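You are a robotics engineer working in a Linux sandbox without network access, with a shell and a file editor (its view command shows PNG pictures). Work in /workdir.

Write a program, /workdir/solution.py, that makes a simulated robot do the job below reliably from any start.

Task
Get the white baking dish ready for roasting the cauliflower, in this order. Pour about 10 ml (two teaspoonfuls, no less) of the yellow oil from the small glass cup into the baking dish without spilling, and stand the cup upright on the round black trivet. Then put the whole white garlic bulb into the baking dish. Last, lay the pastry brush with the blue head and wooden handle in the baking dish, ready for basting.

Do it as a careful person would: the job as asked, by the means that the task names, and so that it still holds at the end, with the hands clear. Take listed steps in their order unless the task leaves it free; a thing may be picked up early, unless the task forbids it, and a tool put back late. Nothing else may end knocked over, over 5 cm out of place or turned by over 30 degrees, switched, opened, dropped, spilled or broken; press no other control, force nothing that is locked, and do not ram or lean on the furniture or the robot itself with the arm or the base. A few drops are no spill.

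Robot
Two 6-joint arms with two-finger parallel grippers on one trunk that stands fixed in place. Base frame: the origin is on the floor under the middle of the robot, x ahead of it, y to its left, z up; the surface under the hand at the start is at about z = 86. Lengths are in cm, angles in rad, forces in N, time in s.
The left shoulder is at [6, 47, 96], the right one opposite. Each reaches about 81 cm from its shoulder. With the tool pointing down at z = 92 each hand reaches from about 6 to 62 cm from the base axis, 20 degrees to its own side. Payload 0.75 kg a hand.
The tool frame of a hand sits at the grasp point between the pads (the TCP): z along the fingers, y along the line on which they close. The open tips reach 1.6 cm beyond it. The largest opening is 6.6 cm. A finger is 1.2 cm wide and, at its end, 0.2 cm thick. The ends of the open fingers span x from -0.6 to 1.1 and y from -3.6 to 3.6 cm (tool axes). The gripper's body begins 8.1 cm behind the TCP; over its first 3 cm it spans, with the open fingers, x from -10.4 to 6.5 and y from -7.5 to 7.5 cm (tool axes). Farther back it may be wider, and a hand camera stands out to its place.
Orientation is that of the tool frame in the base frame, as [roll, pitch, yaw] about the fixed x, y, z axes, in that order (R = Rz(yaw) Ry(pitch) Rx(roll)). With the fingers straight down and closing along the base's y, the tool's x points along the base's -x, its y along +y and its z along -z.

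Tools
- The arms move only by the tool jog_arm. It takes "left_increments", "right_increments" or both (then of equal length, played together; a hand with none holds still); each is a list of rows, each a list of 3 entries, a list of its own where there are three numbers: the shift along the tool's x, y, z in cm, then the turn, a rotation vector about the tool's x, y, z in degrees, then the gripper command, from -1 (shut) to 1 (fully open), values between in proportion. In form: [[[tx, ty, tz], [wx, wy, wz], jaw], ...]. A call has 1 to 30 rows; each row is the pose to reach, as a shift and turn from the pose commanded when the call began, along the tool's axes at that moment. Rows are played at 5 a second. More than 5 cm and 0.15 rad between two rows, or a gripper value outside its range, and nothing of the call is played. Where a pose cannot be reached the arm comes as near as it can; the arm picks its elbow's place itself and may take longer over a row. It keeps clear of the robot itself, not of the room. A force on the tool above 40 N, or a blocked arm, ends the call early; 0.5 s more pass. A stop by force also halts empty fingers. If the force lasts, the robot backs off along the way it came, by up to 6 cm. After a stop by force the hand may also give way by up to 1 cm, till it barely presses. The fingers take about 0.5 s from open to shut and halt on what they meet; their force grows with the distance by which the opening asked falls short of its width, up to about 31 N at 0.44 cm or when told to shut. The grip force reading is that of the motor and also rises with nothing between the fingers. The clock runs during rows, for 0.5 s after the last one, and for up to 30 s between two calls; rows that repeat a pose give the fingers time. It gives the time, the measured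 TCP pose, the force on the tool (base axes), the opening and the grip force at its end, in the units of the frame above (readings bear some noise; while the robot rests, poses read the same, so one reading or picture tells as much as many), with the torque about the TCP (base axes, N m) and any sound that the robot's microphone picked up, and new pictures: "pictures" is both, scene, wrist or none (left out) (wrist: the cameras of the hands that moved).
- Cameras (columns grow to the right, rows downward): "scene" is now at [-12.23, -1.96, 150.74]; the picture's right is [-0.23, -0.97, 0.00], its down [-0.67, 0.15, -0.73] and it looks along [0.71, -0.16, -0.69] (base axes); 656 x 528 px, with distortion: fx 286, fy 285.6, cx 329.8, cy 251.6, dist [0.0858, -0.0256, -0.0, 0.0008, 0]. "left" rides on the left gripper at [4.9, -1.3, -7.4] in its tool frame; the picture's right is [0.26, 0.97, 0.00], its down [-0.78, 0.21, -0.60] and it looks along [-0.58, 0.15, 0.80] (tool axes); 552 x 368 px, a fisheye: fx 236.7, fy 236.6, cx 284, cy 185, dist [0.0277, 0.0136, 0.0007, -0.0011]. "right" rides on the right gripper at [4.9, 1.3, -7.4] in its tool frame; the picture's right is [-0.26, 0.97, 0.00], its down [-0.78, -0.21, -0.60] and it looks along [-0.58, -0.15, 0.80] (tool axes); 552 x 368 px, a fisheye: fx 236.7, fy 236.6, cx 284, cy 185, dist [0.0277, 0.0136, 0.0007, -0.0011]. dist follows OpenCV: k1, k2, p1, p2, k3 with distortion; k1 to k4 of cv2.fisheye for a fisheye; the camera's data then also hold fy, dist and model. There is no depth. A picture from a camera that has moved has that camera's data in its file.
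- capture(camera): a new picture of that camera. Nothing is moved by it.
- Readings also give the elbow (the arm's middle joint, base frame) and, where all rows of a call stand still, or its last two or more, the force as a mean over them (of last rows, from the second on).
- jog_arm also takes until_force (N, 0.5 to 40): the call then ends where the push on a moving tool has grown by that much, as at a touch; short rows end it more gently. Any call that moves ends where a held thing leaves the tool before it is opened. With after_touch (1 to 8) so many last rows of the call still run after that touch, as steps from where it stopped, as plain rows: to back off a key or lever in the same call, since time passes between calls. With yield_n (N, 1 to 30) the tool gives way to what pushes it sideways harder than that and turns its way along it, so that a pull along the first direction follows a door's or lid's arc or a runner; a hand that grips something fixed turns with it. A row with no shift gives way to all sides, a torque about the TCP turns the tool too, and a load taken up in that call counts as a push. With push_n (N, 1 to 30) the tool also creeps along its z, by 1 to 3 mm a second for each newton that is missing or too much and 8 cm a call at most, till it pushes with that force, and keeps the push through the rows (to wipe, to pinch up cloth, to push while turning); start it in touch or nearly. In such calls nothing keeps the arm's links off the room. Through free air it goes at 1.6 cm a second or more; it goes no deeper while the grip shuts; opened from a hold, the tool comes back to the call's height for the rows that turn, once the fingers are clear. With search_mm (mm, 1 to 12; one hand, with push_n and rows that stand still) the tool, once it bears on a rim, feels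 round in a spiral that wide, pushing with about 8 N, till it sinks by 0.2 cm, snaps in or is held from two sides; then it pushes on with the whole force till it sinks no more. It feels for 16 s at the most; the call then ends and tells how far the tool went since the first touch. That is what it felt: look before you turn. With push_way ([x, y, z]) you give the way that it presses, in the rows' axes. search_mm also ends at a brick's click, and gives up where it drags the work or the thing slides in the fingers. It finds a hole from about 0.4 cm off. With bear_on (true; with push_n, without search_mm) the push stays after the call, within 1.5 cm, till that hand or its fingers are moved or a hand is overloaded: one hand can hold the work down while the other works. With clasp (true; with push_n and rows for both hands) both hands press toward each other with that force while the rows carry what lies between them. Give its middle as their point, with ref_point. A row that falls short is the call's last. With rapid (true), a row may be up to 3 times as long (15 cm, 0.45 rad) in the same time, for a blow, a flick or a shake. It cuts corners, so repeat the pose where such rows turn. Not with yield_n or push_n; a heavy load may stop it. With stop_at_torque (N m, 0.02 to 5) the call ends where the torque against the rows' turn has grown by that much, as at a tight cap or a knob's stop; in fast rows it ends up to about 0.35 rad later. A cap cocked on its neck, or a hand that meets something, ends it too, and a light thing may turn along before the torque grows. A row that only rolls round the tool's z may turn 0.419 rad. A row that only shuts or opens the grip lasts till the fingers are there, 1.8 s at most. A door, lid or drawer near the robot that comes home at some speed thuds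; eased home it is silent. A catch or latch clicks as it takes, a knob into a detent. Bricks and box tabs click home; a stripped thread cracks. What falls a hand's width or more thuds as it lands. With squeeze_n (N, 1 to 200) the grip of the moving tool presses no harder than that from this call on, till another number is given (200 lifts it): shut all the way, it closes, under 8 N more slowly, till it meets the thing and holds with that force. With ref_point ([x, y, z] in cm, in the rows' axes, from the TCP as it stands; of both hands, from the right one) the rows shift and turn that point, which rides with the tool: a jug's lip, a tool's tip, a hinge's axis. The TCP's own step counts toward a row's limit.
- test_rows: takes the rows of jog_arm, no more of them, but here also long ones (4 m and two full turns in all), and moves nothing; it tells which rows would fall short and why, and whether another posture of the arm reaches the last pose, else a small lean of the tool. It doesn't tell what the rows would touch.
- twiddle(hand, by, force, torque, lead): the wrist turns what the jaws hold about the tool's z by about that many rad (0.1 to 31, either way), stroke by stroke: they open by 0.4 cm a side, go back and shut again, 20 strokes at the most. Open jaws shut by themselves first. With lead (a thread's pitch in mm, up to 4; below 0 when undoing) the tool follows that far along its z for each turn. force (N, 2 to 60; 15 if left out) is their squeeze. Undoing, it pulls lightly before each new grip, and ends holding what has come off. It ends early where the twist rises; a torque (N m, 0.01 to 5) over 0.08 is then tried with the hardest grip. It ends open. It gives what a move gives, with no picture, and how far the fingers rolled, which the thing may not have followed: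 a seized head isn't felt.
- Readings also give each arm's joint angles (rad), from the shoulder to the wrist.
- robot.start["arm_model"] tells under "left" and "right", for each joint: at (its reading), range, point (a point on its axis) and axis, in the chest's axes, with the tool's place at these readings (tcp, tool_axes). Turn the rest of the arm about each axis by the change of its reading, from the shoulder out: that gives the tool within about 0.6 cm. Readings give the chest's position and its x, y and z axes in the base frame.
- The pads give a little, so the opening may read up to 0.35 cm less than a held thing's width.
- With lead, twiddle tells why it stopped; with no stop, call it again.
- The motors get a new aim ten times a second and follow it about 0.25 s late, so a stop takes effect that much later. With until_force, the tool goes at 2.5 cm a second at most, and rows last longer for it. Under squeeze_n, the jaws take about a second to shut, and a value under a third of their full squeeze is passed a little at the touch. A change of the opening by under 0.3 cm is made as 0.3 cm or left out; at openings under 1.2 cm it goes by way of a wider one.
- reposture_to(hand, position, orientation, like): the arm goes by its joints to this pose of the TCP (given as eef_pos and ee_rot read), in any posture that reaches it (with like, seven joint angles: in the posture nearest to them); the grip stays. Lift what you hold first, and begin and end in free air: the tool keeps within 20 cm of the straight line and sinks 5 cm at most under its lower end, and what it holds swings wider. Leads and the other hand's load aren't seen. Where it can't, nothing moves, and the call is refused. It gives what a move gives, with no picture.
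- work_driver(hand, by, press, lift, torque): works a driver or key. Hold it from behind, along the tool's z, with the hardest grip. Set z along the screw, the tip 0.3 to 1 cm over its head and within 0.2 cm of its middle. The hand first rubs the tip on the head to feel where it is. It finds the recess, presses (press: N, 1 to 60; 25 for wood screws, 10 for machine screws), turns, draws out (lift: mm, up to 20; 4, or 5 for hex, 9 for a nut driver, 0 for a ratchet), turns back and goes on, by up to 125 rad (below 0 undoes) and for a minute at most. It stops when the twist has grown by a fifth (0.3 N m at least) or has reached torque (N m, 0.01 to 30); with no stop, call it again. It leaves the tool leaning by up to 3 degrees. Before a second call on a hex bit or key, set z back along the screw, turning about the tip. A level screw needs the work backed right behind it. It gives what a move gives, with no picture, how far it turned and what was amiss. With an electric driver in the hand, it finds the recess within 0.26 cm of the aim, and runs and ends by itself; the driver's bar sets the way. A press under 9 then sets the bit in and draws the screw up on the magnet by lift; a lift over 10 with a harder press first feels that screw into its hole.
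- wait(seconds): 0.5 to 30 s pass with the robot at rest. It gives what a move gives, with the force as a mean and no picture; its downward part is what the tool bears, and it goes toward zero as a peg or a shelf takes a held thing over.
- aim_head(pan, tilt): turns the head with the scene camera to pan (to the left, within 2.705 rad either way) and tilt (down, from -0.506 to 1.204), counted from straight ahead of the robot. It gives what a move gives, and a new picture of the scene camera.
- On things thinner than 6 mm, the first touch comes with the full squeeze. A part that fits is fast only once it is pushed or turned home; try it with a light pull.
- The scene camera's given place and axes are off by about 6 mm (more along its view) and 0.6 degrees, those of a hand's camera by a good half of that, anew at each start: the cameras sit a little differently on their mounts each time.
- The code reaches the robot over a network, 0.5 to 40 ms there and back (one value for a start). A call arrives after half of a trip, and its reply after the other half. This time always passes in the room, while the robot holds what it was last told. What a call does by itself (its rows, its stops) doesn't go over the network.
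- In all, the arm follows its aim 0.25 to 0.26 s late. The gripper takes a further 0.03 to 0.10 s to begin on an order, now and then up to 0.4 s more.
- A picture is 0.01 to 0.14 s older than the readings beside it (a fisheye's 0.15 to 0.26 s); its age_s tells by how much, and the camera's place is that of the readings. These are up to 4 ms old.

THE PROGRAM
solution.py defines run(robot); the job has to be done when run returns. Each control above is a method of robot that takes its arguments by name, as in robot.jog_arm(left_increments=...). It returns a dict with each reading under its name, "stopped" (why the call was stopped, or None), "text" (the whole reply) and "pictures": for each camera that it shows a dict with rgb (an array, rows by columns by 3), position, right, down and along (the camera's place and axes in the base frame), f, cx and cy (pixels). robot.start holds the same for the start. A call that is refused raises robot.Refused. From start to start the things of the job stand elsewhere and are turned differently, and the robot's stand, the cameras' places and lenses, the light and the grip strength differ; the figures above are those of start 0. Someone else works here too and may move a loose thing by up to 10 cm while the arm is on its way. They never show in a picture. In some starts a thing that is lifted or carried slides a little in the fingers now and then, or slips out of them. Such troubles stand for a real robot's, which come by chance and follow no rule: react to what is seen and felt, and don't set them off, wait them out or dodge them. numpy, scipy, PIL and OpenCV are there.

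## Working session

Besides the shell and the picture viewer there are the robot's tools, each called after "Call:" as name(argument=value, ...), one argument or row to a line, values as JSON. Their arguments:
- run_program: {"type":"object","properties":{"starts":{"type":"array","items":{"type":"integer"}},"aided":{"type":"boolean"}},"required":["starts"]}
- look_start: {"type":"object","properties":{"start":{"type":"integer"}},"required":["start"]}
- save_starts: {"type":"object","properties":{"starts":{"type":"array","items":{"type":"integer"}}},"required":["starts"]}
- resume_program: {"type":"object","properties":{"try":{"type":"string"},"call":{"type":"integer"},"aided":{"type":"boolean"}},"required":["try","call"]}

Start 0 reads:
time_s: 0.0
left_eef_pos: [30.06, 46.97, 115.84]
left_ee_rot: [-3.141, -0.005, -3.14]
left_contact_force: [-1.1, -0.1, -0.5]
left_torque: [0.0, 0.04, -0.02]
left_gripper_width: 6.6
left_grip_force: 0.1
left_joint angles: [0.002, -0.335, 0.0, 1.585, 0.0, 1.901, 0.002]
left_elbow: [1.7, 47.0, 126.29]
right_eef_pos: [27.54, -22.46, 115.87]
right_ee_rot: [-3.133, -0.003, 3.14]
right_contact_force: [0.1, 0.3, 1.5]
right_torque: [-0.02, 0.04, 0.02]
right_gripper_width: 6.6
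right_grip_force: 0.1
right_joint angles: [0.852, -0.051, 0.0, 1.297, -0.002, 1.906, 0.852]
right_elbow: [8.91, -43.69, 126.3]
chest position: [-0.0, -0.01, 95.99]
chest axes: [[1.0, 0.0, 0.0], [0.0, 1.0, 0.0], [0.0, 0.0, 1.0]]
head pan, tilt: [-0.227, 0.756]
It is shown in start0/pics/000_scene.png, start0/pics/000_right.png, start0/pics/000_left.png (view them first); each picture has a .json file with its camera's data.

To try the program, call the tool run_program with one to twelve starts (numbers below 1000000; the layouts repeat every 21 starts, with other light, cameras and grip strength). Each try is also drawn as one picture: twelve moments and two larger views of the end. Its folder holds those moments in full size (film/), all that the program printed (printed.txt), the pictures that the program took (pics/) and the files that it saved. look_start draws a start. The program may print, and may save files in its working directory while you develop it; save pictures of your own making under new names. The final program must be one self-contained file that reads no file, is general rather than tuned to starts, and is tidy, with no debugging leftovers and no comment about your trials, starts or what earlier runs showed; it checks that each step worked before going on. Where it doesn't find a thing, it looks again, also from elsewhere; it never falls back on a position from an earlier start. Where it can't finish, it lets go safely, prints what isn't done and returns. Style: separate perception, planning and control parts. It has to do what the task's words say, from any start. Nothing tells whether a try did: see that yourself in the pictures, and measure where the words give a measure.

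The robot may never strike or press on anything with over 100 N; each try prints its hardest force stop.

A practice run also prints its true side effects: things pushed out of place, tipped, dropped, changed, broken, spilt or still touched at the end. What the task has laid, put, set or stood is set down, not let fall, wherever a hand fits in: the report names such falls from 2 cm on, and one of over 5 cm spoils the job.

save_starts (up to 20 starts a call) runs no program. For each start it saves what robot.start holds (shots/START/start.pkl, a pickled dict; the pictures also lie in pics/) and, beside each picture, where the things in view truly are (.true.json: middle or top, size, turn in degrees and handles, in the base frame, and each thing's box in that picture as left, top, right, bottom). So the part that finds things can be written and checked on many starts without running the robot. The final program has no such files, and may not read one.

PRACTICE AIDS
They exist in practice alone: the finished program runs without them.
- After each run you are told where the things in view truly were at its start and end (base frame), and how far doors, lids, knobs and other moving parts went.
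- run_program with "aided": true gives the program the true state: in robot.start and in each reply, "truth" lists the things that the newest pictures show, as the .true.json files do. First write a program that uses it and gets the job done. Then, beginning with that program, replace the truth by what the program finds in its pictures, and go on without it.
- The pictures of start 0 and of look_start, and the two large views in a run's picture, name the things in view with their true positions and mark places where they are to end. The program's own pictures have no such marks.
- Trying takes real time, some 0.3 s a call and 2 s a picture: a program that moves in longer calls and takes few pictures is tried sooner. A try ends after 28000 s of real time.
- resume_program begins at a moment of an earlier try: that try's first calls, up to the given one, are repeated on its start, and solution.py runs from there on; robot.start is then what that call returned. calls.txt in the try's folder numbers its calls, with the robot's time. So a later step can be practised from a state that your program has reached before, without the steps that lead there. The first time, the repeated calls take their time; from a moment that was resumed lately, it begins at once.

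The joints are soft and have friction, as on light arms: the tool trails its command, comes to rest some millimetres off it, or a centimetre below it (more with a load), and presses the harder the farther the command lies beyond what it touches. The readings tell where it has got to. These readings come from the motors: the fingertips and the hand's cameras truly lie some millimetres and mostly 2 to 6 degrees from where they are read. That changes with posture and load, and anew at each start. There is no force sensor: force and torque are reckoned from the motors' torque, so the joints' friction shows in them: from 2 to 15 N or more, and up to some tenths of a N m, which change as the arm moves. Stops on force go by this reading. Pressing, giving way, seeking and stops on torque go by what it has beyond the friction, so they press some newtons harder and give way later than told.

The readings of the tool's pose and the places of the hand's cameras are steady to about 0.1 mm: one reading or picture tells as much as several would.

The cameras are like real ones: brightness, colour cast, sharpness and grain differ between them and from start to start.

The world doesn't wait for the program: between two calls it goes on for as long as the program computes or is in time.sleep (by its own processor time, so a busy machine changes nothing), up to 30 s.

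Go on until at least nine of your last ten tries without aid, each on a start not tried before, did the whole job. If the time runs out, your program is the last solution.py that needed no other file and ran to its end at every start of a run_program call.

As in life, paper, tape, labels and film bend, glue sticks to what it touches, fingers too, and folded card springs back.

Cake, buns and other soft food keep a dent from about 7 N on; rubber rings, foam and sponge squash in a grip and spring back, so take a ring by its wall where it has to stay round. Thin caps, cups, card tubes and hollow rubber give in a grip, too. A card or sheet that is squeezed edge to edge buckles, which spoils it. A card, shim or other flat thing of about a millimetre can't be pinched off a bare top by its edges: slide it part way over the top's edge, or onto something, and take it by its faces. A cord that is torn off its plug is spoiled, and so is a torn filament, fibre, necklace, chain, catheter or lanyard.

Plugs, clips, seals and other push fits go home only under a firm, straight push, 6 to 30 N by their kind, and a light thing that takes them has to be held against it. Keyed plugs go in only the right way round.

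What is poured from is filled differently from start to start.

```bash
cd /workdir; ls -laR . | head -50; cat start0/pics/*.json; nproc; free -g; python3 -c "import cv2, scipy, numpy; print(cv2.__version__, scipy.__version__, numpy.__version__)"; python3 --version; pip list 2>/dev/null
```

```text
.:
total 16
drwxr-xr-x  4 agent agent 4096 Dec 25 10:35 .
drwxr-xr-x 22 root  root  4096 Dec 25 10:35 ..
drwxr-xr-x  2 agent agent 4096 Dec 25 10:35 pics
drwxr-xr-x  3 agent agent 4096 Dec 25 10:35 start0

./pics:
total 8
drwxr-xr-x 2 agent agent 4096 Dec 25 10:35 .
drwxr-xr-x 4 agent agent 4096 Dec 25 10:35 ..

./start0:
total 12
drwxr-xr-x 3 agent agent 4096 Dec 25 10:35 .
drwxr-xr-x 4 agent agent 4096 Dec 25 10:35 ..
drwxr-xr-x 2 agent agent 4096 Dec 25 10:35 pics

./start0/pics:
total 1084
drwxr-xr-x 2 agent agent   4096 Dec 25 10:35 .
drwxr-xr-x 3 agent agent   4096 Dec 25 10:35 ..
-rw-r--r-- 1 agent agent    271 Jan  1  1970 000_left.json
-rw-r--r-- 1 agent agent 284915 Jan  1  1970 000_left.png
-rw-r--r-- 1 agent agent    273 Jan  1  1970 000_right.json
-rw-r--r-- 1 agent agent 295685 Jan  1  1970 000_right.png
-rw-r--r-- 1 agent agent    274 Jan  1  1970 000_scene.json
-rw-r--r-- 1 agent agent 503473 Jan  1  1970 000_scene.png
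{"position": [25.29, 45.6, 123.16], "right": [-0.2581, 0.9661, 0.0012], "down": [0.7785, 0.2072, 0.5925], "along": [0.5721, 0.1539, -0.8056], "f": 236.7, "cx": 284.0, "cy": 185.0, "fy": 236.6, "dist": [0.0277, 0.0136, 0.0007, -0.0011], "model": "fisheye", "age_s": 0.165}{"position": [22.69, -21.07, 123.28], "right": [0.2574, 0.9662, -0.0092], "down": [0.7774, -0.2015, 0.5959], "along": [0.574, -0.1606, -0.803], "f": 236.7, "cx": 284.0, "cy": 185.0, "fy": 236.6, "dist": [0.0277, 0.0136, 0.0007, -0.0011], "model": "fisheye", "age_s": 0.217}{"position": [-12.23, -1.96, 150.74], "right": [-0.2251, -0.9743, 0.0], "down": [-0.6687, 0.1545, -0.7273], "along": [0.7086, -0.1637, -0.6863], "f": 286.0, "cx": 329.8, "cy": 251.6, "fy": 285.6, "dist": [0.0858, -0.0256, -0.0, 0.0008, 0], "model": "radial", "age_s": 0.022}2
               total        used        free      shared  buff/cache   available
Mem:               3           0           3           0           0           3
Swap:              0           0           0
4.12.0 1.16.1 2.3.5
Python 3.13.15
```

View /workdir/start0/pics/000_scene.png

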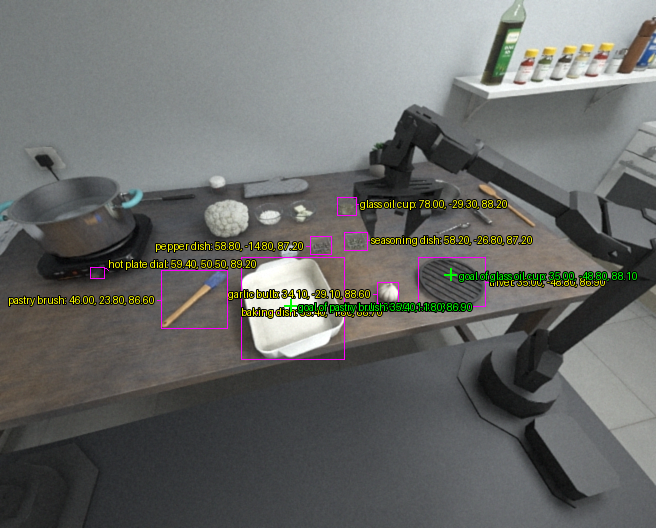

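View /workdir/start0/pics/000_right.png

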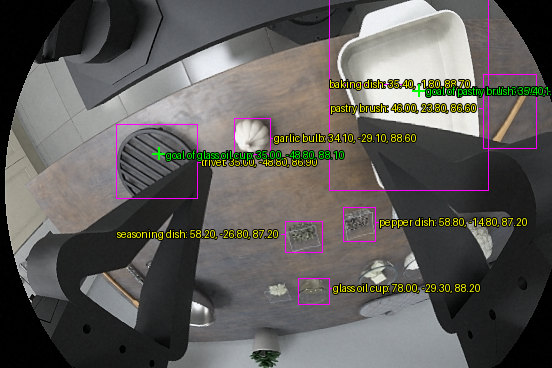

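View /workdir/start0/pics/000_left.png

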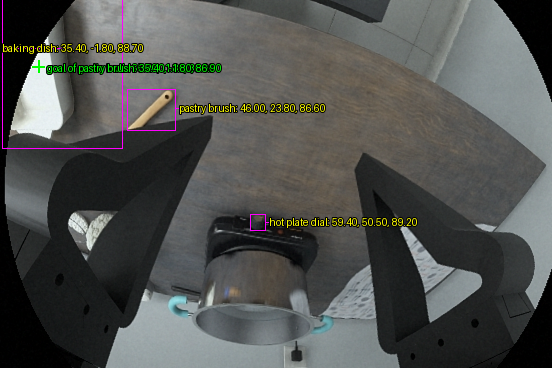

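Call:
save_starts(
  starts=[0,1,2,3,4,5,6,7,8,9,10,11,12,13,14,15,16,17,18,19],
)

```text
shots/0: start.pkl, pics/000_scene.true.json, pics/000_right.true.json, pics/000_left.true.json
shots/1: start.pkl, pics/000_scene.true.json, pics/000_right.true.json, pics/000_left.true.json
shots/2: start.pkl, pics/000_scene.true.json, pics/000_right.true.json, pics/000_left.true.json
shots/3: start.pkl, pics/000_scene.true.json, pics/000_right.true.json, pics/000_left.true.json
shots/4: start.pkl, pics/000_scene.true.json, pics/000_right.true.json, pics/000_left.true.json
shots/5: start.pkl, pics/000_scene.true.json, pics/000_right.true.json, pics/000_left.true.json
shots/6: start.pkl, pics/000_scene.true.json, pics/000_right.true.json, pics/000_left.true.json
shots/7: start.pkl, pics/000_scene.true.json, pics/000_right.true.json, pics/000_left.true.json
shots/8: start.pkl, pics/000_scene.true.json, pics/000_right.true.json, pics/000_left.true.json
shots/9: start.pkl, pics/000_scene.true.json, pics/000_right.true.json, pics/000_left.true.json
shots/10: start.pkl, pics/000_scene.true.json, pics/000_right.true.json, pics/000_left.true.json
shots/11: start.pkl, pics/000_scene.true.json, pics/000_right.true.json, pics/000_left.true.json
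shots/12: start.pkl, pics/000_scene.true.json, pics/000_right.true.json, pics/000_left.true.json
shots/13: start.pkl, pics/000_scene.true.json, pics/000_right.true.json, pics/000_left.true.json
shots/14: start.pkl, pics/000_scene.true.json, pics/000_right.true.json, pics/000_left.true.json
shots/15: start.pkl, pics/000_scene.true.json, pics/000_right.true.json, pics/000_left.true.json
shots/16: start.pkl, pics/000_scene.true.json, pics/000_right.true.json, pics/000_left.true.json
shots/17: start.pkl, pics/000_scene.true.json, pics/000_right.true.json, pics/000_left.true.json
shots/18: start.pkl, pics/000_scene.true.json, pics/000_right.true.json, pics/000_left.true.json
shots/19: start.pkl, pics/000_scene.true.json, pics/000_right.true.json, pics/000_left.true.json
```

Call:
look_start(
  start=1,
)

```text
time_s: 0.0
left_eef_pos: [39.67, 46.99, 111.89]
left_ee_rot: [3.14, -0.009, -3.14]
left_contact_force: [0.5, 0.5, -0.1]
left_torque: [0.01, -0.06, 0.0]
left_gripper_width: 6.61
left_grip_force: 0.0
left_joint angles: [0.002, -0.052, 0.0, 1.436, -0.002, 1.766, 0.003]
left_elbow: [10.41, 47.0, 126.28]
right_eef_pos: [31.44, -27.64, 112.27]
right_ee_rot: [-3.136, -0.005, -3.14]
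right_contact_force: [-0.3, -0.9, -0.9]
right_torque: [0.03, -0.02, -0.01]
right_gripper_width: 6.61
right_grip_force: 0.0
right_joint angles: [0.651, -0.108, 0.0, 1.485, 0.0, 1.773, 0.648]
right_elbow: [8.2, -45.39, 126.51]
chest position: [-0.01, 0.01, 96.0]
chest axes: [[1.0, 0.0, 0.0], [0.0, 1.0, 0.0], [0.0, 0.0, 1.0]]
head pan, tilt: [-0.134, 0.895]
pictures: runs/002_start1/pics/000_scene.png, runs/002_start1/pics/000_right.png, runs/002_start1/pics/000_left.png
```

```bash
cd /workdir; ls shots/0 shots/0/pics; cat shots/0/pics/000_scene.true.json; python3 -c "
import pickle
d=pickle.load(open('shots/0/start.pkl','rb'))
for k,v in d.items():
    if k=='pictures':
        for c,p in v.items(): print(c,{a:(b if a!='rgb' else b.shape) for a,b in p.items()})
    else: print(k,repr(v))
"
```

```text
shots/0:
pics
start.pkl

shots/0/pics:
000_left.json
000_left.png
000_left.true.json
000_right.json
000_right.png
000_right.true.json
000_scene.json
000_scene.png
000_scene.true.json
{"time_s": 0.0, "things": [{"name": "glass oil cup", "centre": [78.0, -29.3, 88.2], "size": [8.0, 8.0, 4.4], "yaw": 175.0, "tilt": 0, "foot_top_z": [86.0, 90.4], "box": [337, 197, 356, 215]}, {"name": "baking dish", "centre": [35.4, -1.8, 88.7], "size": [31.0, 22.0, 5.5], "yaw": -171.0, "tilt": 0, "foot_top_z": [86.0, 91.5], "handles": [[49.9, 0.5, 91.1], [20.9, -4.1, 91.1]], "box": [241, 257, 344, 359]}, {"name": "trivet", "centre": [35.0, -48.8, 86.9], "size": [18.0, 18.0, 1.8], "yaw": 35.0, "tilt": 0, "foot_top_z": [86.0, 87.8], "box": [418, 257, 485, 306]}, {"name": "garlic bulb", "centre": [34.1, -29.1, 88.6], "size": [5.6, 5.6, 5.1], "yaw": 96.0, "tilt": 0, "foot_top_z": [86.0, 91.1], "box": [377, 282, 398, 303]}, {"name": "pastry brush", "centre": [46.0, 23.8, 86.6], "size": [20.6, 3.6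, 1.1], "yaw": -42.0, "tilt": 0, "foot_top_z": [86.0, 87.1], "handles": [[43.1, 26.4, 86.5]], "box": [161, 270, 227, 328]}, {"name": "hot plate dial", "centre": [59.4, 50.5, 89.2], "handles": [[59.1, 50.5, 89.2]], "moves": "turns", "axis": [-1.0, 0.0, 0.0], "pivot": [60.3, 50.5, 89.2], "now": -0.0, "shut_open": [0.0, -240.0], "box": [90, 267, 104, 278]}, {"name": "seasoning dish", "centre": [58.2, -26.8, 87.2], "size": [6.0, 6.0, 2.5], "yaw": -91.0, "tilt": 0, "foot_top_z": [86.0, 88.5], "box": [344, 232, 367, 250]}, {"name": "pepper dish", "centre": [58.8, -14.8, 87.2], "size": [6.0, 6.0, 2.5], "yaw": -90.0, "tilt": 0, "foot_top_z": [86.0, 88.5], "box": [310, 236, 331, 254]}]}stopped None
text 'time_s: 0.0\nleft_eef_pos: [30.06, 46.97, 115.84]\nleft_ee_rot: [-3.141, -0.005, -3.14]\nleft_contact_force: [-1.1, -0.1, -0.5]\nleft_torque: [0.0, 0.04, -0.02]\nleft_gripper_width: 6.6\nleft_grip_force: 0.1\nleft_joint angles: [0.002, -0.335, 0.0, 1.585, 0.0, 1.901, 0.002]\nleft_elbow: [1.7, 47.0, 126.29]\nright_eef_pos: [27.54, -22.46, 115.87]\nright_ee_rot: [-3.133, -0.003, 3.14]\nright_contact_force: [0.1, 0.3, 1.5]\nright_torque: [-0.02, 0.04, 0.02]\nright_gripper_width: 6.6\nright_grip_force: 0.1\nright_joint angles: [0.852, -0.051, 0.0, 1.297, -0.002, 1.906, 0.852]\nright_elbow: [8.91, -43.69, 126.3]\nchest position: [-0.0, -0.01, 95.99]\nchest axes: [[1.0, 0.0, 0.0], [0.0, 1.0, 0.0], [0.0, 0.0, 1.0]]\nhead pan, tilt: [-0.227, 0.756]'
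time_s 0.0
left_eef_pos [30.06, 46.97, 115.84]
left_ee_rot [-3.141, -0.005, -3.14]
left_contact_force [-1.1, -0.1, -0.5]
left_torque [0.0, 0.04, -0.02]
left_gripper_width 6.6
left_grip_force 0.1
left_joint angles [0.002, -0.335, 0.0, 1.585, 0.0, 1.901, 0.002]
left_elbow [1.7, 47.0, 126.29]
right_eef_pos [27.54, -22.46, 115.87]
right_ee_rot [-3.133, -0.003, 3.14]
right_contact_force [0.1, 0.3, 1.5]
right_torque [-0.02, 0.04, 0.02]
right_gripper_width 6.6
right_grip_force 0.1
right_joint angles [0.852, -0.051, 0.0, 1.297, -0.002, 1.906, 0.852]
right_elbow [8.91, -43.69, 126.3]
chest position [-0.0, -0.01, 95.99]
chest axes [[1.0, 0.0, 0.0], [0.0, 1.0, 0.0], [0.0, 0.0, 1.0]]
head pan, tilt [-0.227, 0.756]
scene {'position': array([-12.23,  -1.96, 150.74]), 'right': array([-0.2251, -0.9743,  0.    ]), 'down': array([-0.6687,  0.1545, -0.7273]), 'along': array([ 0.7086, -0.1637, -0.6863]), 'f': 286.0, 'cx': 329.8, 'cy': 251.6, 'fy': 285.6, 'dist': array([ 0.0858, -0.0256, -0.    ,  0.0008,  0.    ]), 'model': 'radial', 'age_s': 0.022, 'rgb': (528, 656, 3)}
right {'position': array([ 22.69, -21.07, 123.28]), 'right': array([ 0.2574,  0.9662, -0.0092]), 'down': array([ 0.7774, -0.2015,  0.5959]), 'along': array([ 0.574 , -0.1606, -0.803 ]), 'f': 236.7, 'cx': 284.0, 'cy': 185.0, 'fy': 236.6, 'dist': array([ 0.0277,  0.0136,  0.0007, -0.0011]), 'model': 'fisheye', 'age_s': 0.217, 'rgb': (368, 552, 3)}
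left {'position': array([ 25.29,  45.6 , 123.16]), 'right': array([-0.2581,  0.9661,  0.0012]), 'down': array([0.7785, 0.2072, 0.5925]), 'along': array([ 0.5721,  0.1539, -0.8056]), 'f': 236.7, 'cx': 284.0, 'cy': 185.0, 'fy': 236.6, 'dist': array([ 0.0277,  0.0136,  0.0007, -0.0011]), 'model': 'fisheye', 'age_s': 0.165, 'rgb': (368, 552, 3)}
arm_model {'left': {'at': [0.00122, -0.33598, 0.0, 1.58406, -0.00017, 1.90031, 0.00209], 'range': [[-3.05433, 3.05433], [-1.81514, 1.22173], [0.0, 0.0], [0.03491, 3.10669], [-3.05433, 3.05433], [-1.8326, 2.19911], [-3.05433, 3.05433]], 'point': [[6.0, 47.0, -4.81], [6.0, 47.0, 0.0], [6.0, 47.0, 0.0], [1.73, 47.01, 30.29], [20.7, 46.98, 36.63], [30.18, 46.97, 39.8], [30.11, 46.97, 29.33]], 'axis': [[0.0, 0.0, -1.0], [0.0013, 1.0, 0.0], [0.0, 0.0, 0.0], [0.0013, 1.0, 0.0], [-0.9484, 0.0012, -0.3171], [0.0012, 1.0, 0.0002], [0.0068, -0.0002, 1.0]], 'slides': [False, False, False, False, False, False, False], 'tcp': [30.05, 46.97, 19.83], 'tool_axes': [[-1.0, -0.0017, 0.006], [-0.0017, 1.0, 0.0002], [-0.006, 0.0002, -1.0]]}, 'right': {'at': [0.85224, -0.05131, 0.0, 1.29748, -0.00192, 1.90503, 0.85259], 'range': [[-3.05433, 3.05433], [-1.81514, 1.22173], [0.0, 0.0], [0.03491, 3.10669], [-3.05433, 3.05433], [-1.8326, 2.19911], [-3.05433, 3.05433]], 'point': [[6.0, -47.0, -4.8], [6.0, -47.0, 0.0], [6.0, -47.0, 0.0], [8.9, -43.68, 30.27], [21.38, -29.42, 36.65], [27.62, -22.28, 39.84], [27.57, -22.37, 29.36]], 'axis': [[0.0, 0.0, 1.0], [-0.7527, 0.6583, 0.0], [0.0, 0.0, 0.0], [-0.7527, 0.6583, 0.0], [0.6239, 0.7134, 0.319], [-0.7523, 0.6588, -0.0017], [-0.005, -0.0084, -1.0]], 'slides': [False, False, False, False, False, False, False], 'tcp': [27.53, -22.45, 19.86], 'tool_axes': [[-1.0, 0.0017, 0.0042], [0.0017, 1.0, -0.0084], [-0.0042, -0.0084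, -1.0]]}}
```

Call:
save_starts(
  starts=[20,21,22,23,24,25,26,27,28,29,30,31,32,33,34,35,36,37,38,39],
)

```text
shots/20: start.pkl, pics/000_scene.true.json, pics/000_right.true.json, pics/000_left.true.json
shots/21: start.pkl, pics/000_scene.true.json, pics/000_right.true.json, pics/000_left.true.json
shots/22: start.pkl, pics/000_scene.true.json, pics/000_right.true.json, pics/000_left.true.json
shots/23: start.pkl, pics/000_scene.true.json, pics/000_right.true.json, pics/000_left.true.json
shots/24: start.pkl, pics/000_scene.true.json, pics/000_right.true.json, pics/000_left.true.json
shots/25: start.pkl, pics/000_scene.true.json, pics/000_right.true.json, pics/000_left.true.json
shots/26: start.pkl, pics/000_scene.true.json, pics/000_right.true.json, pics/000_left.true.json
shots/27: start.pkl, pics/000_scene.true.json, pics/000_right.true.json, pics/000_left.true.json
shots/28: start.pkl, pics/000_scene.true.json, pics/000_right.true.json, pics/000_left.true.json
shots/29: start.pkl, pics/000_scene.true.json, pics/000_right.true.json, pics/000_left.true.json
shots/30: start.pkl, pics/000_scene.true.json, pics/000_right.true.json, pics/000_left.true.json
shots/31: start.pkl, pics/000_scene.true.json, pics/000_right.true.json, pics/000_left.true.json
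shots/32: start.pkl, pics/000_scene.true.json, pics/000_right.true.json, pics/000_left.true.json
shots/33: start.pkl, pics/000_scene.true.json, pics/000_right.true.json, pics/000_left.true.json
shots/34: start.pkl, pics/000_scene.true.json, pics/000_right.true.json, pics/000_left.true.json
shots/35: start.pkl, pics/000_scene.true.json, pics/000_right.true.json, pics/000_left.true.json
shots/36: start.pkl, pics/000_scene.true.json, pics/000_right.true.json, pics/000_left.true.json
shots/37: start.pkl, pics/000_scene.true.json, pics/000_right.true.json, pics/000_left.true.json
shots/38: start.pkl, pics/000_scene.true.json, pics/000_right.true.json, pics/000_left.true.json
shots/39: start.pkl, pics/000_scene.true.json, pics/000_right.true.json, pics/000_left.true.json
```

```bash
cd /workdir; mkdir -p dev; cat > dev/list.py <<'E'
import json,pickle,numpy as np
for s in range(40):
    th={}
    for c in ('scene','right','left'):
        for t in json.load(open(f'shots/{s}/pics/000_{c}.true.json'))['things']: th[t['name']]=t
    d=pickle.load(open(f'shots/{s}/start.pkl','rb'))
    o=f'{s:2d} '
    for n in ('glass oil cup','baking dish','trivet','garlic bulb','pastry brush','seasoning dish','pepper dish'):
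        t=th.get(n)
        o+= f"{n[:5]} {t['centre'][0]:5.1f},{t['centre'][1]:5.1f},{t['yaw']:4.0f}| " if t else f'{n[:5]} none | '
    print(o, th['baking dish']['foot_top_z'], [k for k in th if k not in ('glass oil cup','baking dish','trivet','garlic bulb','pastry brush','seasoning dish','pepper dish')])
for s in range(40):
    th={}
    for c in ('scene','right','left'):
        for t in json.load(open(f'shots/{s}/pics/000_{c}.true.json'))['things']: th[t['name']]=t
    d=pickle.load(open(f'shots/{s}/start.pkl','rb'))
    print(s,[th[n]['size'] for n in ('glass oil cup','baking dish','trivet','garlic bulb','pastry brush') if n in th], d['left_eef_pos'],d['right_eef_pos'],d['head pan, tilt'])
E
python3 dev/list.py
python3 -c "
import cv2,numpy as np
for k in range(2):
    ims=[cv2.imread(f'shots/{s}/pics/000_scene.png') for s in range(k*9,k*9+9)]
    cv2.imwrite(f'dev/m{k}.png',np.vstack([np.hstack(ims[i*3:i*3+3]) for i in range(3)]))
"
```

```text
 0 glass  78.0,-29.3, 175| bakin  35.4, -1.8,-171| trive  35.0,-48.8,  35| garli  34.1,-29.1,  96| pastr  46.0, 23.8, -42| seaso  58.2,-26.8, -91| peppe  58.8,-14.8, -90|  [86.0, 91.5] ['hot plate dial']
 1 glass  75.5,-28.5,  64| bakin  38.0, -6.0, -90| trive  54.5,-41.7,  79| garli  38.2,-35.6,-128| pastr  40.0, 20.0, -10| seaso  58.2,-26.8, -91| peppe  58.8,-14.8, -90|  [86.0, 91.5] ['hot plate dial', 'steel pot', 'hot plate', 'salt dish']
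 2 glass  73.3,-22.0,-168| bakin  33.3, -1.5,-101| trive  39.5,-45.3, -45| garli  37.6,-23.1, -83| pastr  39.5, 22.9,-163| seaso  58.2,-21.8, -91| peppe  58.8, -9.8, -90|  [86.0, 91.5] ['hot plate dial', 'steel pot', 'hot plate']
 3 glass  73.1,-24.3,-148| bakin  37.9, -0.7, -86| trive  54.7,-42.9,-177| garli  38.2,-35.4, 175| pastr  46.8, 27.6,-155| seaso  58.2,-26.8, -91| peppe  58.8,-14.8, -90|  [86.0, 91.5] ['salt dish']
 4 glass  74.1,-18.3, 172| bakin  35.5, 10.4,-174| trive  36.5,-36.1,  33| garli  35.8,-16.8,-123| pastr  47.6, 36.7, 139| seaso none | peppe  58.8, -4.8, -90|  [86.0, 91.5] ['salt dish', 'teaspoon']
 5 glass  74.3,-26.7, -59| bakin  37.1, -2.6, 113| trive  52.2,-40.7, 179| garli  38.7,-27.6,   3| pastr  43.2, 28.6, 128| seaso  58.2,-26.8, -91| peppe  58.8,-14.8, -90|  [86.0, 91.5] ['salt dish']
 6 glass  77.2,-23.5, 100| bakin  35.4, -1.2,   0| trive  32.6,-44.8,  13| garli  32.0,-21.3,-163| pastr  30.7, 30.9,   6| seaso  58.2,-21.8, -91| peppe  58.8, -9.8, -90|  [86.0, 91.5] ['hot plate dial', 'steel pot', 'hot plate']
 7 glass  69.8,-26.6,  34| bakin  35.4, -9.8,   1| trive  34.8,-50.0,  -5| garli  38.6,-29.1, 160| pastr  46.4, 23.7,  20| seaso  58.2,-26.9, -91| peppe  58.8,-14.8, -90|  [86.0, 91.5] ['hot plate dial', 'steel pot', 'teaspoon', 'hot plate']
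 8 glass  72.7,-23.3, -14| bakin  34.9, -8.9, 174| trive  41.8,-47.2, -14| garli  33.6,-28.2,  72| pastr  43.1, 18.0, 161| seaso  58.2,-26.9, -91| peppe  58.8,-14.8, -90|  [86.0, 91.5] ['hot plate dial', 'steel pot', 'hot plate']
 9 glass  78.8,-28.2, 127| bakin  36.2,-12.8, 173| trive  41.0,-50.5,  -9| garli  34.5,-30.3,-168| pastr  34.5, 28.2, -82| seaso  58.2,-26.9, -91| peppe  58.8,-14.8, -90|  [86.0, 91.5] ['hot plate dial', 'steel pot', 'hot plate', 'teaspoon']
10 glass  68.8,-24.1, 179| bakin  34.5,  4.5,  -2| trive  42.1,-39.1, 171| garli  30.7,-15.1,-101| pastr  40.2, 30.0, 159| seaso none | peppe  58.8, -9.8, -90|  [86.0, 91.5] ['salt dish', 'teaspoon']
11 glass  68.4,-10.6, -23| bakin  40.8, 11.9, -89| trive  38.9,-30.5, -87| garli  30.7,-11.4,  26| pastr  36.7, 36.1,   2| seaso none | peppe  58.8,  0.2, -90|  [86.0, 91.5] ['salt dish', 'teaspoon']
12 glass  73.1,-34.8, -82| bakin  42.5, -4.7,  87| trive  36.8,-45.4, 167| garli  47.5,-28.1, 145| pastr  45.6, 24.0,-102| seaso  63.2,-26.9, -91| peppe  63.8,-14.8, -90|  [86.0, 91.5] ['salt dish']
13 glass  74.8,-22.3,  58| bakin  38.0, -1.0, -90| trive  38.8,-41.4, 154| garli  38.0,-24.3,  14| pastr  48.7, 21.8, 166| seaso  58.2,-21.8, -91| peppe  58.8, -9.8, -90|  [86.0, 91.5] ['salt dish']
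14 glass  79.3,-28.6, 169| bakin  43.0, -6.0, -90| trive  55.8,-42.8,  82| garli  34.0,-36.9, -95| pastr  37.1, 20.7, -38| seaso  63.2,-26.8, -91| peppe  63.8,-14.8, -90|  [86.0, 91.5] ['hot plate dial', 'steel pot', 'hot plate']
15 glass  66.6,-20.1,  88| bakin  37.3, -4.0,-179| trive  32.9,-43.5,-135| garli  33.4,-24.8,  71| pastr  39.1, 24.6, 133| seaso  58.2,-21.8, -91| peppe  58.8, -9.8, -90|  [86.0, 91.5] ['hot plate dial', 'steel pot', 'hot plate']
16 glass  69.1,-18.2, -83| bakin  37.0,  3.0, -83| trive  31.5,-34.7, -12| garli  32.3,-18.6,-110| pastr  35.1, 34.5,  74| seaso none | peppe  58.8, -4.8, -90|  [86.0, 91.5] ['salt dish', 'teaspoon']
17 glass  69.6,-21.9,  53| bakin  36.2,  0.2,-107| trive  32.3,-42.0,-129| garli  42.5,-23.4, -31| pastr  37.6, 25.2,-176| seaso  58.2,-21.9, -91| peppe  58.8, -9.8, -90|  [86.0, 91.5] ['salt dish']
18 glass  79.2,-24.2, -17| bakin  39.2,-10.1,  99| trive  59.8,-42.4, -84| garli  42.3,-36.9, 171| pastr  50.9, 26.5, 103| seaso  63.2,-26.9, -91| peppe  63.8,-14.8, -90|  [86.0, 91.5] ['hot plate dial', 'steel pot', 'hot plate']
19 glass  68.0,-27.0, -26| bakin  38.6,-11.2,   1| trive  40.0,-48.2, -27| garli  29.5,-28.8,  68| pastr  51.3, 18.1, 171| seaso  58.2,-26.9, -91| peppe  58.8,-14.8, -90|  [86.0, 91.5] ['hot plate dial', 'steel pot', 'hot plate', 'salt dish']
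20 glass  67.1,-15.8, 178| bakin  36.3,  2.3,-167| trive  48.9,-36.4, 173| garli  30.0,-20.8, -27| pastr  48.2, 24.9,  -8| seaso  58.2,-21.8, -91| peppe  58.8, -9.8, -90|  [86.0, 91.5] ['salt dish']
21 glass  78.0,-29.3, 175| bakin  35.4, -1.8,-171| trive  35.0,-48.8,  35| garli  34.1,-29.1,  96| pastr  46.0, 23.8, -42| seaso  58.2,-26.8, -91| peppe  58.8,-14.8, -90|  [86.0, 91.5] ['salt dish']
22 glass  75.5,-28.5,  64| bakin  38.0, -6.0, -90| trive  54.5,-41.7,  79| garli  38.2,-35.6,-128| pastr  40.0, 20.0, -10| seaso  58.2,-26.8, -91| peppe  58.8,-14.8, -90|  [86.0, 91.5] ['hot plate dial', 'steel pot', 'hot plate', 'salt dish']
23 glass  73.3,-22.0,-168| bakin  33.3, -1.5,-101| trive  39.5,-45.3, -45| garli  37.6,-23.1, -83| pastr  39.5, 22.9,-163| seaso  58.2,-21.8, -91| peppe  58.8, -9.8, -90|  [86.0, 91.5] ['hot plate dial', 'steel pot', 'hot plate', 'salt dish']
24 glass  73.1,-24.3,-148| bakin  37.9, -0.7, -86| trive  54.7,-42.9,-177| garli  38.2,-35.4, 175| pastr  46.8, 27.6,-155| seaso none | peppe none |  [86.0, 91.5] ['hot plate dial', 'steel pot', 'hot plate', 'teaspoon']
25 glass  74.1,-18.3, 172| bakin  35.5, 10.4,-174| trive  36.5,-36.1,  33| garli  35.8,-16.8,-123| pastr  47.6, 36.7, 139| seaso none | peppe  58.8, -4.8, -90|  [86.0, 91.5] ['salt dish', 'teaspoon']
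26 glass  74.3,-26.7, -59| bakin  37.1, -2.6, 113| trive  52.2,-40.7, 179| garli  38.7,-27.6,   3| pastr  43.2, 28.6, 128| seaso  58.2,-26.8, -91| peppe  58.8,-14.8, -90|  [86.0, 91.5] ['hot plate dial', 'steel pot', 'hot plate', 'salt dish']
27 glass  77.2,-23.5, 100| bakin  35.4, -1.2,   0| trive  32.6,-44.8,  13| garli  32.0,-21.3,-163| pastr  30.7, 30.9,   6| seaso none | peppe  58.8, -9.8, -90|  [86.0, 91.5] ['salt dish', 'teaspoon']
28 glass  69.8,-26.6,  34| bakin  35.4, -9.8,   1| trive  34.8,-50.0,  -5| garli  38.6,-29.1, 160| pastr  46.4, 23.7,  20| seaso none | peppe none |  [86.0, 91.5] ['hot plate dial']
29 glass  72.7,-23.3, -14| bakin  34.9, -8.9, 174| trive  41.8,-47.2, -14| garli  33.6,-28.2,  72| pastr  43.1, 18.0, 161| seaso  58.2,-26.9, -91| peppe  58.8,-14.8, -90|  [86.0, 91.5] ['hot plate dial', 'steel pot', 'hot plate', 'teaspoon']
30 glass  78.8,-28.2, 127| bakin  36.2,-12.8, 173| trive  41.0,-50.5,  -9| garli  34.5,-30.3,-168| pastr  34.5, 28.2, -82| seaso  58.2,-26.9, -91| peppe  58.8,-14.8, -90|  [86.0, 91.5] ['hot plate dial']
31 glass  68.8,-24.1, 179| bakin  34.5,  4.5,  -2| trive  42.1,-39.1, 171| garli  30.7,-15.1,-101| pastr  40.2, 30.0, 159| seaso none | peppe  58.8, -9.8, -90|  [86.0, 91.5] ['salt dish', 'teaspoon']
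32 glass  68.4,-10.6, -23| bakin  40.8, 11.9, -89| trive  38.9,-30.5, -87| garli  30.7,-11.4,  26| pastr  36.7, 36.1,   2| seaso none | peppe  58.8,  0.2, -90|  [86.0, 91.5] ['salt dish', 'teaspoon']
33 glass  73.1,-34.8, -82| bakin  42.5, -4.7,  87| trive  36.8,-45.4, 167| garli  47.5,-28.1, 145| pastr  45.6, 24.0,-102| seaso none | peppe none |  [86.0, 91.5] ['hot plate dial', 'steel pot', 'hot plate']
34 glass  74.8,-22.3,  58| bakin  38.0, -1.0, -90| trive  38.8,-41.4, 154| garli  38.0,-24.3,  14| pastr  48.7, 21.8, 166| seaso  58.2,-21.8, -91| peppe  58.8, -9.8, -90|  [86.0, 91.5] ['salt dish']
35 glass  79.3,-28.6, 169| bakin  43.0, -6.0, -90| trive  55.8,-42.8,  82| garli  34.0,-36.9, -95| pastr  37.1, 20.7, -38| seaso none | peppe none |  [86.0, 91.5] ['hot plate dial']
36 glass  66.6,-20.1,  88| bakin  37.3, -4.0,-179| trive  32.9,-43.5,-135| garli  33.4,-24.8,  71| pastr  39.1, 24.6, 133| seaso  58.2,-21.9, -91| peppe  58.8, -9.8, -90|  [86.0, 91.5] ['salt dish']
37 glass  69.1,-18.2, -83| bakin  37.0,  3.0, -83| trive  31.5,-34.7, -12| garli  32.3,-18.6,-110| pastr  35.1, 34.5,  74| seaso  58.2,-16.9, -91| peppe  58.8, -4.8, -90|  [86.0, 91.5] ['salt dish']
38 glass  69.6,-21.9,  53| bakin  36.2,  0.2,-106| trive  32.3,-42.0,-128| garli  42.5,-23.4, -31| pastr  37.6, 25.2,-176| seaso  58.2,-21.8, -91| peppe  58.8, -9.8, -90|  [86.0, 91.5] ['salt dish']
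39 glass  79.2,-24.2, -17| bakin  39.2,-10.1,  99| trive  59.8,-42.4, -84| garli  42.3,-36.9, 171| pastr  50.9, 26.5, 103| seaso  63.2,-26.8, -91| peppe  63.8,-14.8, -90|  [86.0, 91.5] ['hot plate dial', 'steel pot', 'hot plate']
0 [[8.0, 8.0, 4.4], [31.0, 22.0, 5.5], [18.0, 18.0, 1.8], [5.6, 5.6, 5.1], [20.6, 3.6, 1.1]] [30.06, 46.97, 115.84] [27.54, -22.46, 115.87] [-0.227, 0.756]
1 [[8.0, 8.0, 4.4], [31.0, 22.0, 5.5], [18.0, 18.0, 1.8], [5.6, 5.6, 5.1], [20.6, 3.6, 1.1]] [39.67, 46.99, 111.89] [31.44, -27.64, 112.27] [-0.134, 0.895]
2 [[8.0, 8.0, 4.4], [31.0, 22.0, 5.5], [18.0, 18.0, 1.8], [5.6, 5.6, 5.1], [20.6, 3.6, 1.1]] [39.68, 47.03, 111.76] [31.77, -27.21, 112.31] [-0.173, 0.822]
3 [[8.0, 8.0, 4.4], [31.0, 22.0, 5.5], [18.0, 18.0, 1.8], [5.6, 5.6, 5.1], [20.6, 3.6, 1.1]] [28.61, 5.02, 112.04] [31.98, -27.01, 112.28] [-0.215, 0.88]
4 [[8.0, 8.0, 4.4], [31.0, 22.0, 5.5], [18.0, 18.0, 1.8], [5.6, 5.6, 5.1], [20.6, 3.6, 1.1]] [26.79, 11.14, 112.1] [25.56, -65.39, 111.27] [-0.058, 0.778]
5 [[8.0, 8.0, 4.4], [31.0, 22.0, 5.5], [18.0, 18.0, 1.8], [5.6, 5.6, 5.1], [20.6, 3.6, 1.1]] [28.17, 7.2, 112.08] [33.06, -25.66, 112.17] [-0.098, 0.852]
6 [[8.0, 8.0, 4.4], [31.0, 22.0, 5.5], [18.0, 18.0, 1.8], [5.6, 5.6, 5.1], [20.6, 3.6, 1.1]] [39.7, 47.01, 112.04] [31.95, -27.13, 112.32] [-0.202, 0.859]
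7 [[8.0, 8.0, 4.4], [31.0, 22.0, 5.5], [18.0, 18.0, 1.8], [5.6, 5.6, 5.1], [20.6, 3.6, 1.1]] [39.72, 47.01, 111.8] [39.98, -40.83, 112.23] [-0.335, 0.845]
8 [[8.0, 8.0, 4.4], [31.0, 22.0, 5.5], [18.0, 18.0, 1.8], [5.6, 5.6, 5.1], [20.6, 3.6, 1.1]] [39.71, 47.02, 111.88] [30.31, -32.59, 112.25] [-0.361, 0.848]
9 [[8.0, 8.0, 4.4], [31.0, 22.0, 5.5], [18.0, 18.0, 1.8], [5.6, 5.6, 5.1], [20.6, 3.6, 1.1]] [39.69, 47.05, 111.64] [34.43, -39.79, 112.27] [-0.131, 0.862]
10 [[8.0, 8.0, 4.4], [31.0, 22.0, 5.5], [18.0, 18.0, 1.8], [5.6, 5.6, 5.1], [20.6, 3.6, 1.1]] [27.63, 8.76, 112.14] [23.4, -67.53, 114.36] [-0.159, 0.749]
11 [[8.0, 8.0, 4.4], [31.0, 22.0, 5.5], [18.0, 18.0, 1.8], [5.6, 5.6, 5.1], [20.6, 3.6, 1.1]] [26.82, 11.04, 112.16] [26.76, -64.0, 111.44] [-0.113, 0.648]
12 [[8.0, 8.0, 4.4], [31.0, 22.0, 5.5], [18.0, 18.0, 1.8], [5.6, 5.6, 5.1], [20.6, 3.6, 1.1]] [28.7, 4.59, 112.03] [34.3, -33.98, 112.27] [-0.201, 0.628]
13 [[8.0, 8.0, 4.4], [31.0, 22.0, 5.5], [18.0, 18.0, 1.8], [5.6, 5.6, 5.1], [20.6, 3.6, 1.1]] [28.53, 5.4, 112.1] [30.05, -18.83, 112.18] [-0.239, 0.894]
14 [[8.0, 8.0, 4.4], [31.0, 22.0, 5.5], [18.0, 18.0, 1.8], [5.6, 5.6, 5.1], [20.6, 3.6, 1.1]] [39.69, 46.97, 111.86] [35.56, -31.16, 112.28] [-0.141, 0.874]
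15 [[8.0, 8.0, 4.4], [31.0, 22.0, 5.5], [18.0, 18.0, 1.8], [5.6, 5.6, 5.1], [20.6, 3.6, 1.1]] [39.7, 47.03, 111.87] [28.56, -20.97, 112.24] [-0.178, 0.836]
16 [[8.0, 8.0, 4.4], [31.0, 22.0, 5.5], [18.0, 18.0, 1.8], [5.6, 5.6, 5.1], [20.6, 3.6, 1.1]] [27.44, 9.49, 112.07] [23.88, -67.01, 111.54] [-0.014, 0.714]
17 [[8.0, 8.0, 4.4], [31.0, 22.0, 5.5], [18.0, 18.0, 1.8], [5.6, 5.6, 5.1], [20.6, 3.6, 1.1]] [28.5, 5.48, 112.07] [28.73, -20.73, 114.56] [-0.188, 0.819]
18 [[8.0, 8.0, 4.4], [31.0, 22.0, 5.5], [18.0, 18.0, 1.8], [5.6, 5.6, 5.1], [20.6, 3.6, 1.1]] [39.71, 46.96, 111.8] [32.53, -26.36, 112.23] [-0.033, 0.73]
19 [[8.0, 8.0, 4.4], [31.0, 22.0, 5.5], [18.0, 18.0, 1.8], [5.6, 5.6, 5.1], [20.6, 3.6, 1.1]] [39.71, 47.01, 111.87] [32.49, -26.33, 112.27] [-0.332, 0.97]
20 [[8.0, 8.0, 4.4], [31.0, 22.0, 5.5], [18.0, 18.0, 1.8], [5.6, 5.6, 5.1], [20.6, 3.6, 1.1]] [27.67, 8.81, 112.13] [29.99, -18.91, 112.18] [-0.087, 0.852]
21 [[8.0, 8.0, 4.4], [31.0, 22.0, 5.5], [18.0, 18.0, 1.8], [5.6, 5.6, 5.1], [20.6, 3.6, 1.1]] [28.61, 5.16, 112.04] [28.34, -21.32, 112.25] [-0.297, 0.827]
22 [[8.0, 8.0, 4.4], [31.0, 22.0, 5.5], [18.0, 18.0, 1.8], [5.6, 5.6, 5.1], [20.6, 3.6, 1.1]] [39.67, 46.99, 111.85] [32.06, -26.89, 112.27] [-0.295, 0.831]
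23 [[8.0, 8.0, 4.4], [31.0, 22.0, 5.5], [18.0, 18.0, 1.8], [5.6, 5.6, 5.1], [20.6, 3.6, 1.1]] [39.66, 47.02, 111.7] [33.05, -25.65, 112.2] [-0.237, 0.981]
24 [[8.0, 8.0, 4.4], [31.0, 22.0, 5.5], [18.0, 18.0, 1.8], [5.6, 5.6, 5.1], [20.6, 3.6, 1.1]] [39.73, 46.99, 111.78] [20.89, -69.35, 111.46] [-0.016, 0.857]
25 [[8.0, 8.0, 4.4], [31.0, 22.0, 5.5], [18.0, 18.0, 1.8], [5.6, 5.6, 5.1], [20.6, 3.6, 1.1]] [26.8, 11.09, 112.08] [25.53, -65.4, 111.22] [-0.049, 0.862]
26 [[8.0, 8.0, 4.4], [31.0, 22.0, 5.5], [18.0, 18.0, 1.8], [5.6, 5.6, 5.1], [20.6, 3.6, 1.1]] [39.67, 46.96, 111.74] [32.66, -26.17, 112.17] [-0.147, 0.948]
27 [[8.0, 8.0, 4.4], [31.0, 22.0, 5.5], [18.0, 18.0, 1.8], [5.6, 5.6, 5.1], [20.6, 3.6, 1.1]] [28.6, 4.9, 112.03] [21.32, -69.05, 111.71] [-0.215, 0.929]
28 [[8.0, 8.0, 4.4], [31.0, 22.0, 5.5], [18.0, 18.0, 1.8], [5.6, 5.6, 5.1], [20.6, 3.6, 1.1]] [30.05, 47.02, 115.83] [27.51, -31.57, 119.84] [-0.237, 0.822]
29 [[8.0, 8.0, 4.4], [31.0, 22.0, 5.5], [18.0, 18.0, 1.8], [5.6, 5.6, 5.1], [20.6, 3.6, 1.1]] [39.69, 47.04, 111.84] [37.58, -35.45, 112.22] [-0.339, 0.768]
30 [[8.0, 8.0, 4.4], [31.0, 22.0, 5.5], [18.0, 18.0, 1.8], [5.6, 5.6, 5.1], [20.6, 3.6, 1.1]] [30.01, 46.99, 116.01] [29.16, -30.03, 116.52] [-0.136, 0.756]
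31 [[8.0, 8.0, 4.4], [31.0, 22.0, 5.5], [18.0, 18.0, 1.8], [5.6, 5.6, 5.1], [20.6, 3.6, 1.1]] [28.43, 5.76, 112.12] [23.39, -67.49, 111.54] [-0.176, 0.981]
32 [[8.0, 8.0, 4.4], [31.0, 22.0, 5.5], [18.0, 18.0, 1.8], [5.6, 5.6, 5.1], [20.6, 3.6, 1.1]] [31.12, 16.88, 112.18] [26.79, -63.97, 111.37] [-0.136, 0.648]
33 [[8.0, 8.0, 4.4], [31.0, 22.0, 5.5], [18.0, 18.0, 1.8], [5.6, 5.6, 5.1], [20.6, 3.6, 1.1]] [39.72, 46.95, 111.82] [19.59, -70.16, 111.53] [-0.211, 0.852]
34 [[8.0, 8.0, 4.4], [31.0, 22.0, 5.5], [18.0, 18.0, 1.8], [5.6, 5.6, 5.1], [20.6, 3.6, 1.1]] [28.09, 7.31, 112.12] [29.3, -19.96, 112.21] [-0.22, 0.775]
35 [[8.0, 8.0, 4.4], [31.0, 22.0, 5.5], [18.0, 18.0, 1.8], [5.6, 5.6, 5.1], [20.6, 3.6, 1.1]] [30.05, 46.97, 116.71] [29.78, -29.4, 116.95] [-0.171, 0.867]
36 [[8.0, 8.0, 4.4], [31.0, 22.0, 5.5], [18.0, 18.0, 1.8], [5.6, 5.6, 5.1], [20.6, 3.6, 1.1]] [28.69, 4.51, 112.04] [30.38, -28.81, 115.77] [-0.225, 0.737]
37 [[8.0, 8.0, 4.4], [31.0, 22.0, 5.5], [18.0, 18.0, 1.8], [5.6, 5.6, 5.1], [20.6, 3.6, 1.1]] [28.35, 6.5, 112.04] [30.16, -18.6, 112.2] [-0.035, 0.733]
38 [[8.0, 8.0, 4.4], [31.0, 22.0, 5.5], [18.0, 18.0, 1.8], [5.6, 5.6, 5.1], [20.6, 3.6, 1.1]] [28.45, 5.74, 112.04] [29.49, -19.65, 112.17] [-0.166, 0.742]
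39 [[8.0, 8.0, 4.4], [31.0, 22.0, 5.5], [18.0, 18.0, 1.8], [5.6, 5.6, 5.1], [20.6, 3.6, 1.1]] [39.7, 46.98, 111.71] [28.95, -20.43, 112.15] [-0.028, 0.773]
```

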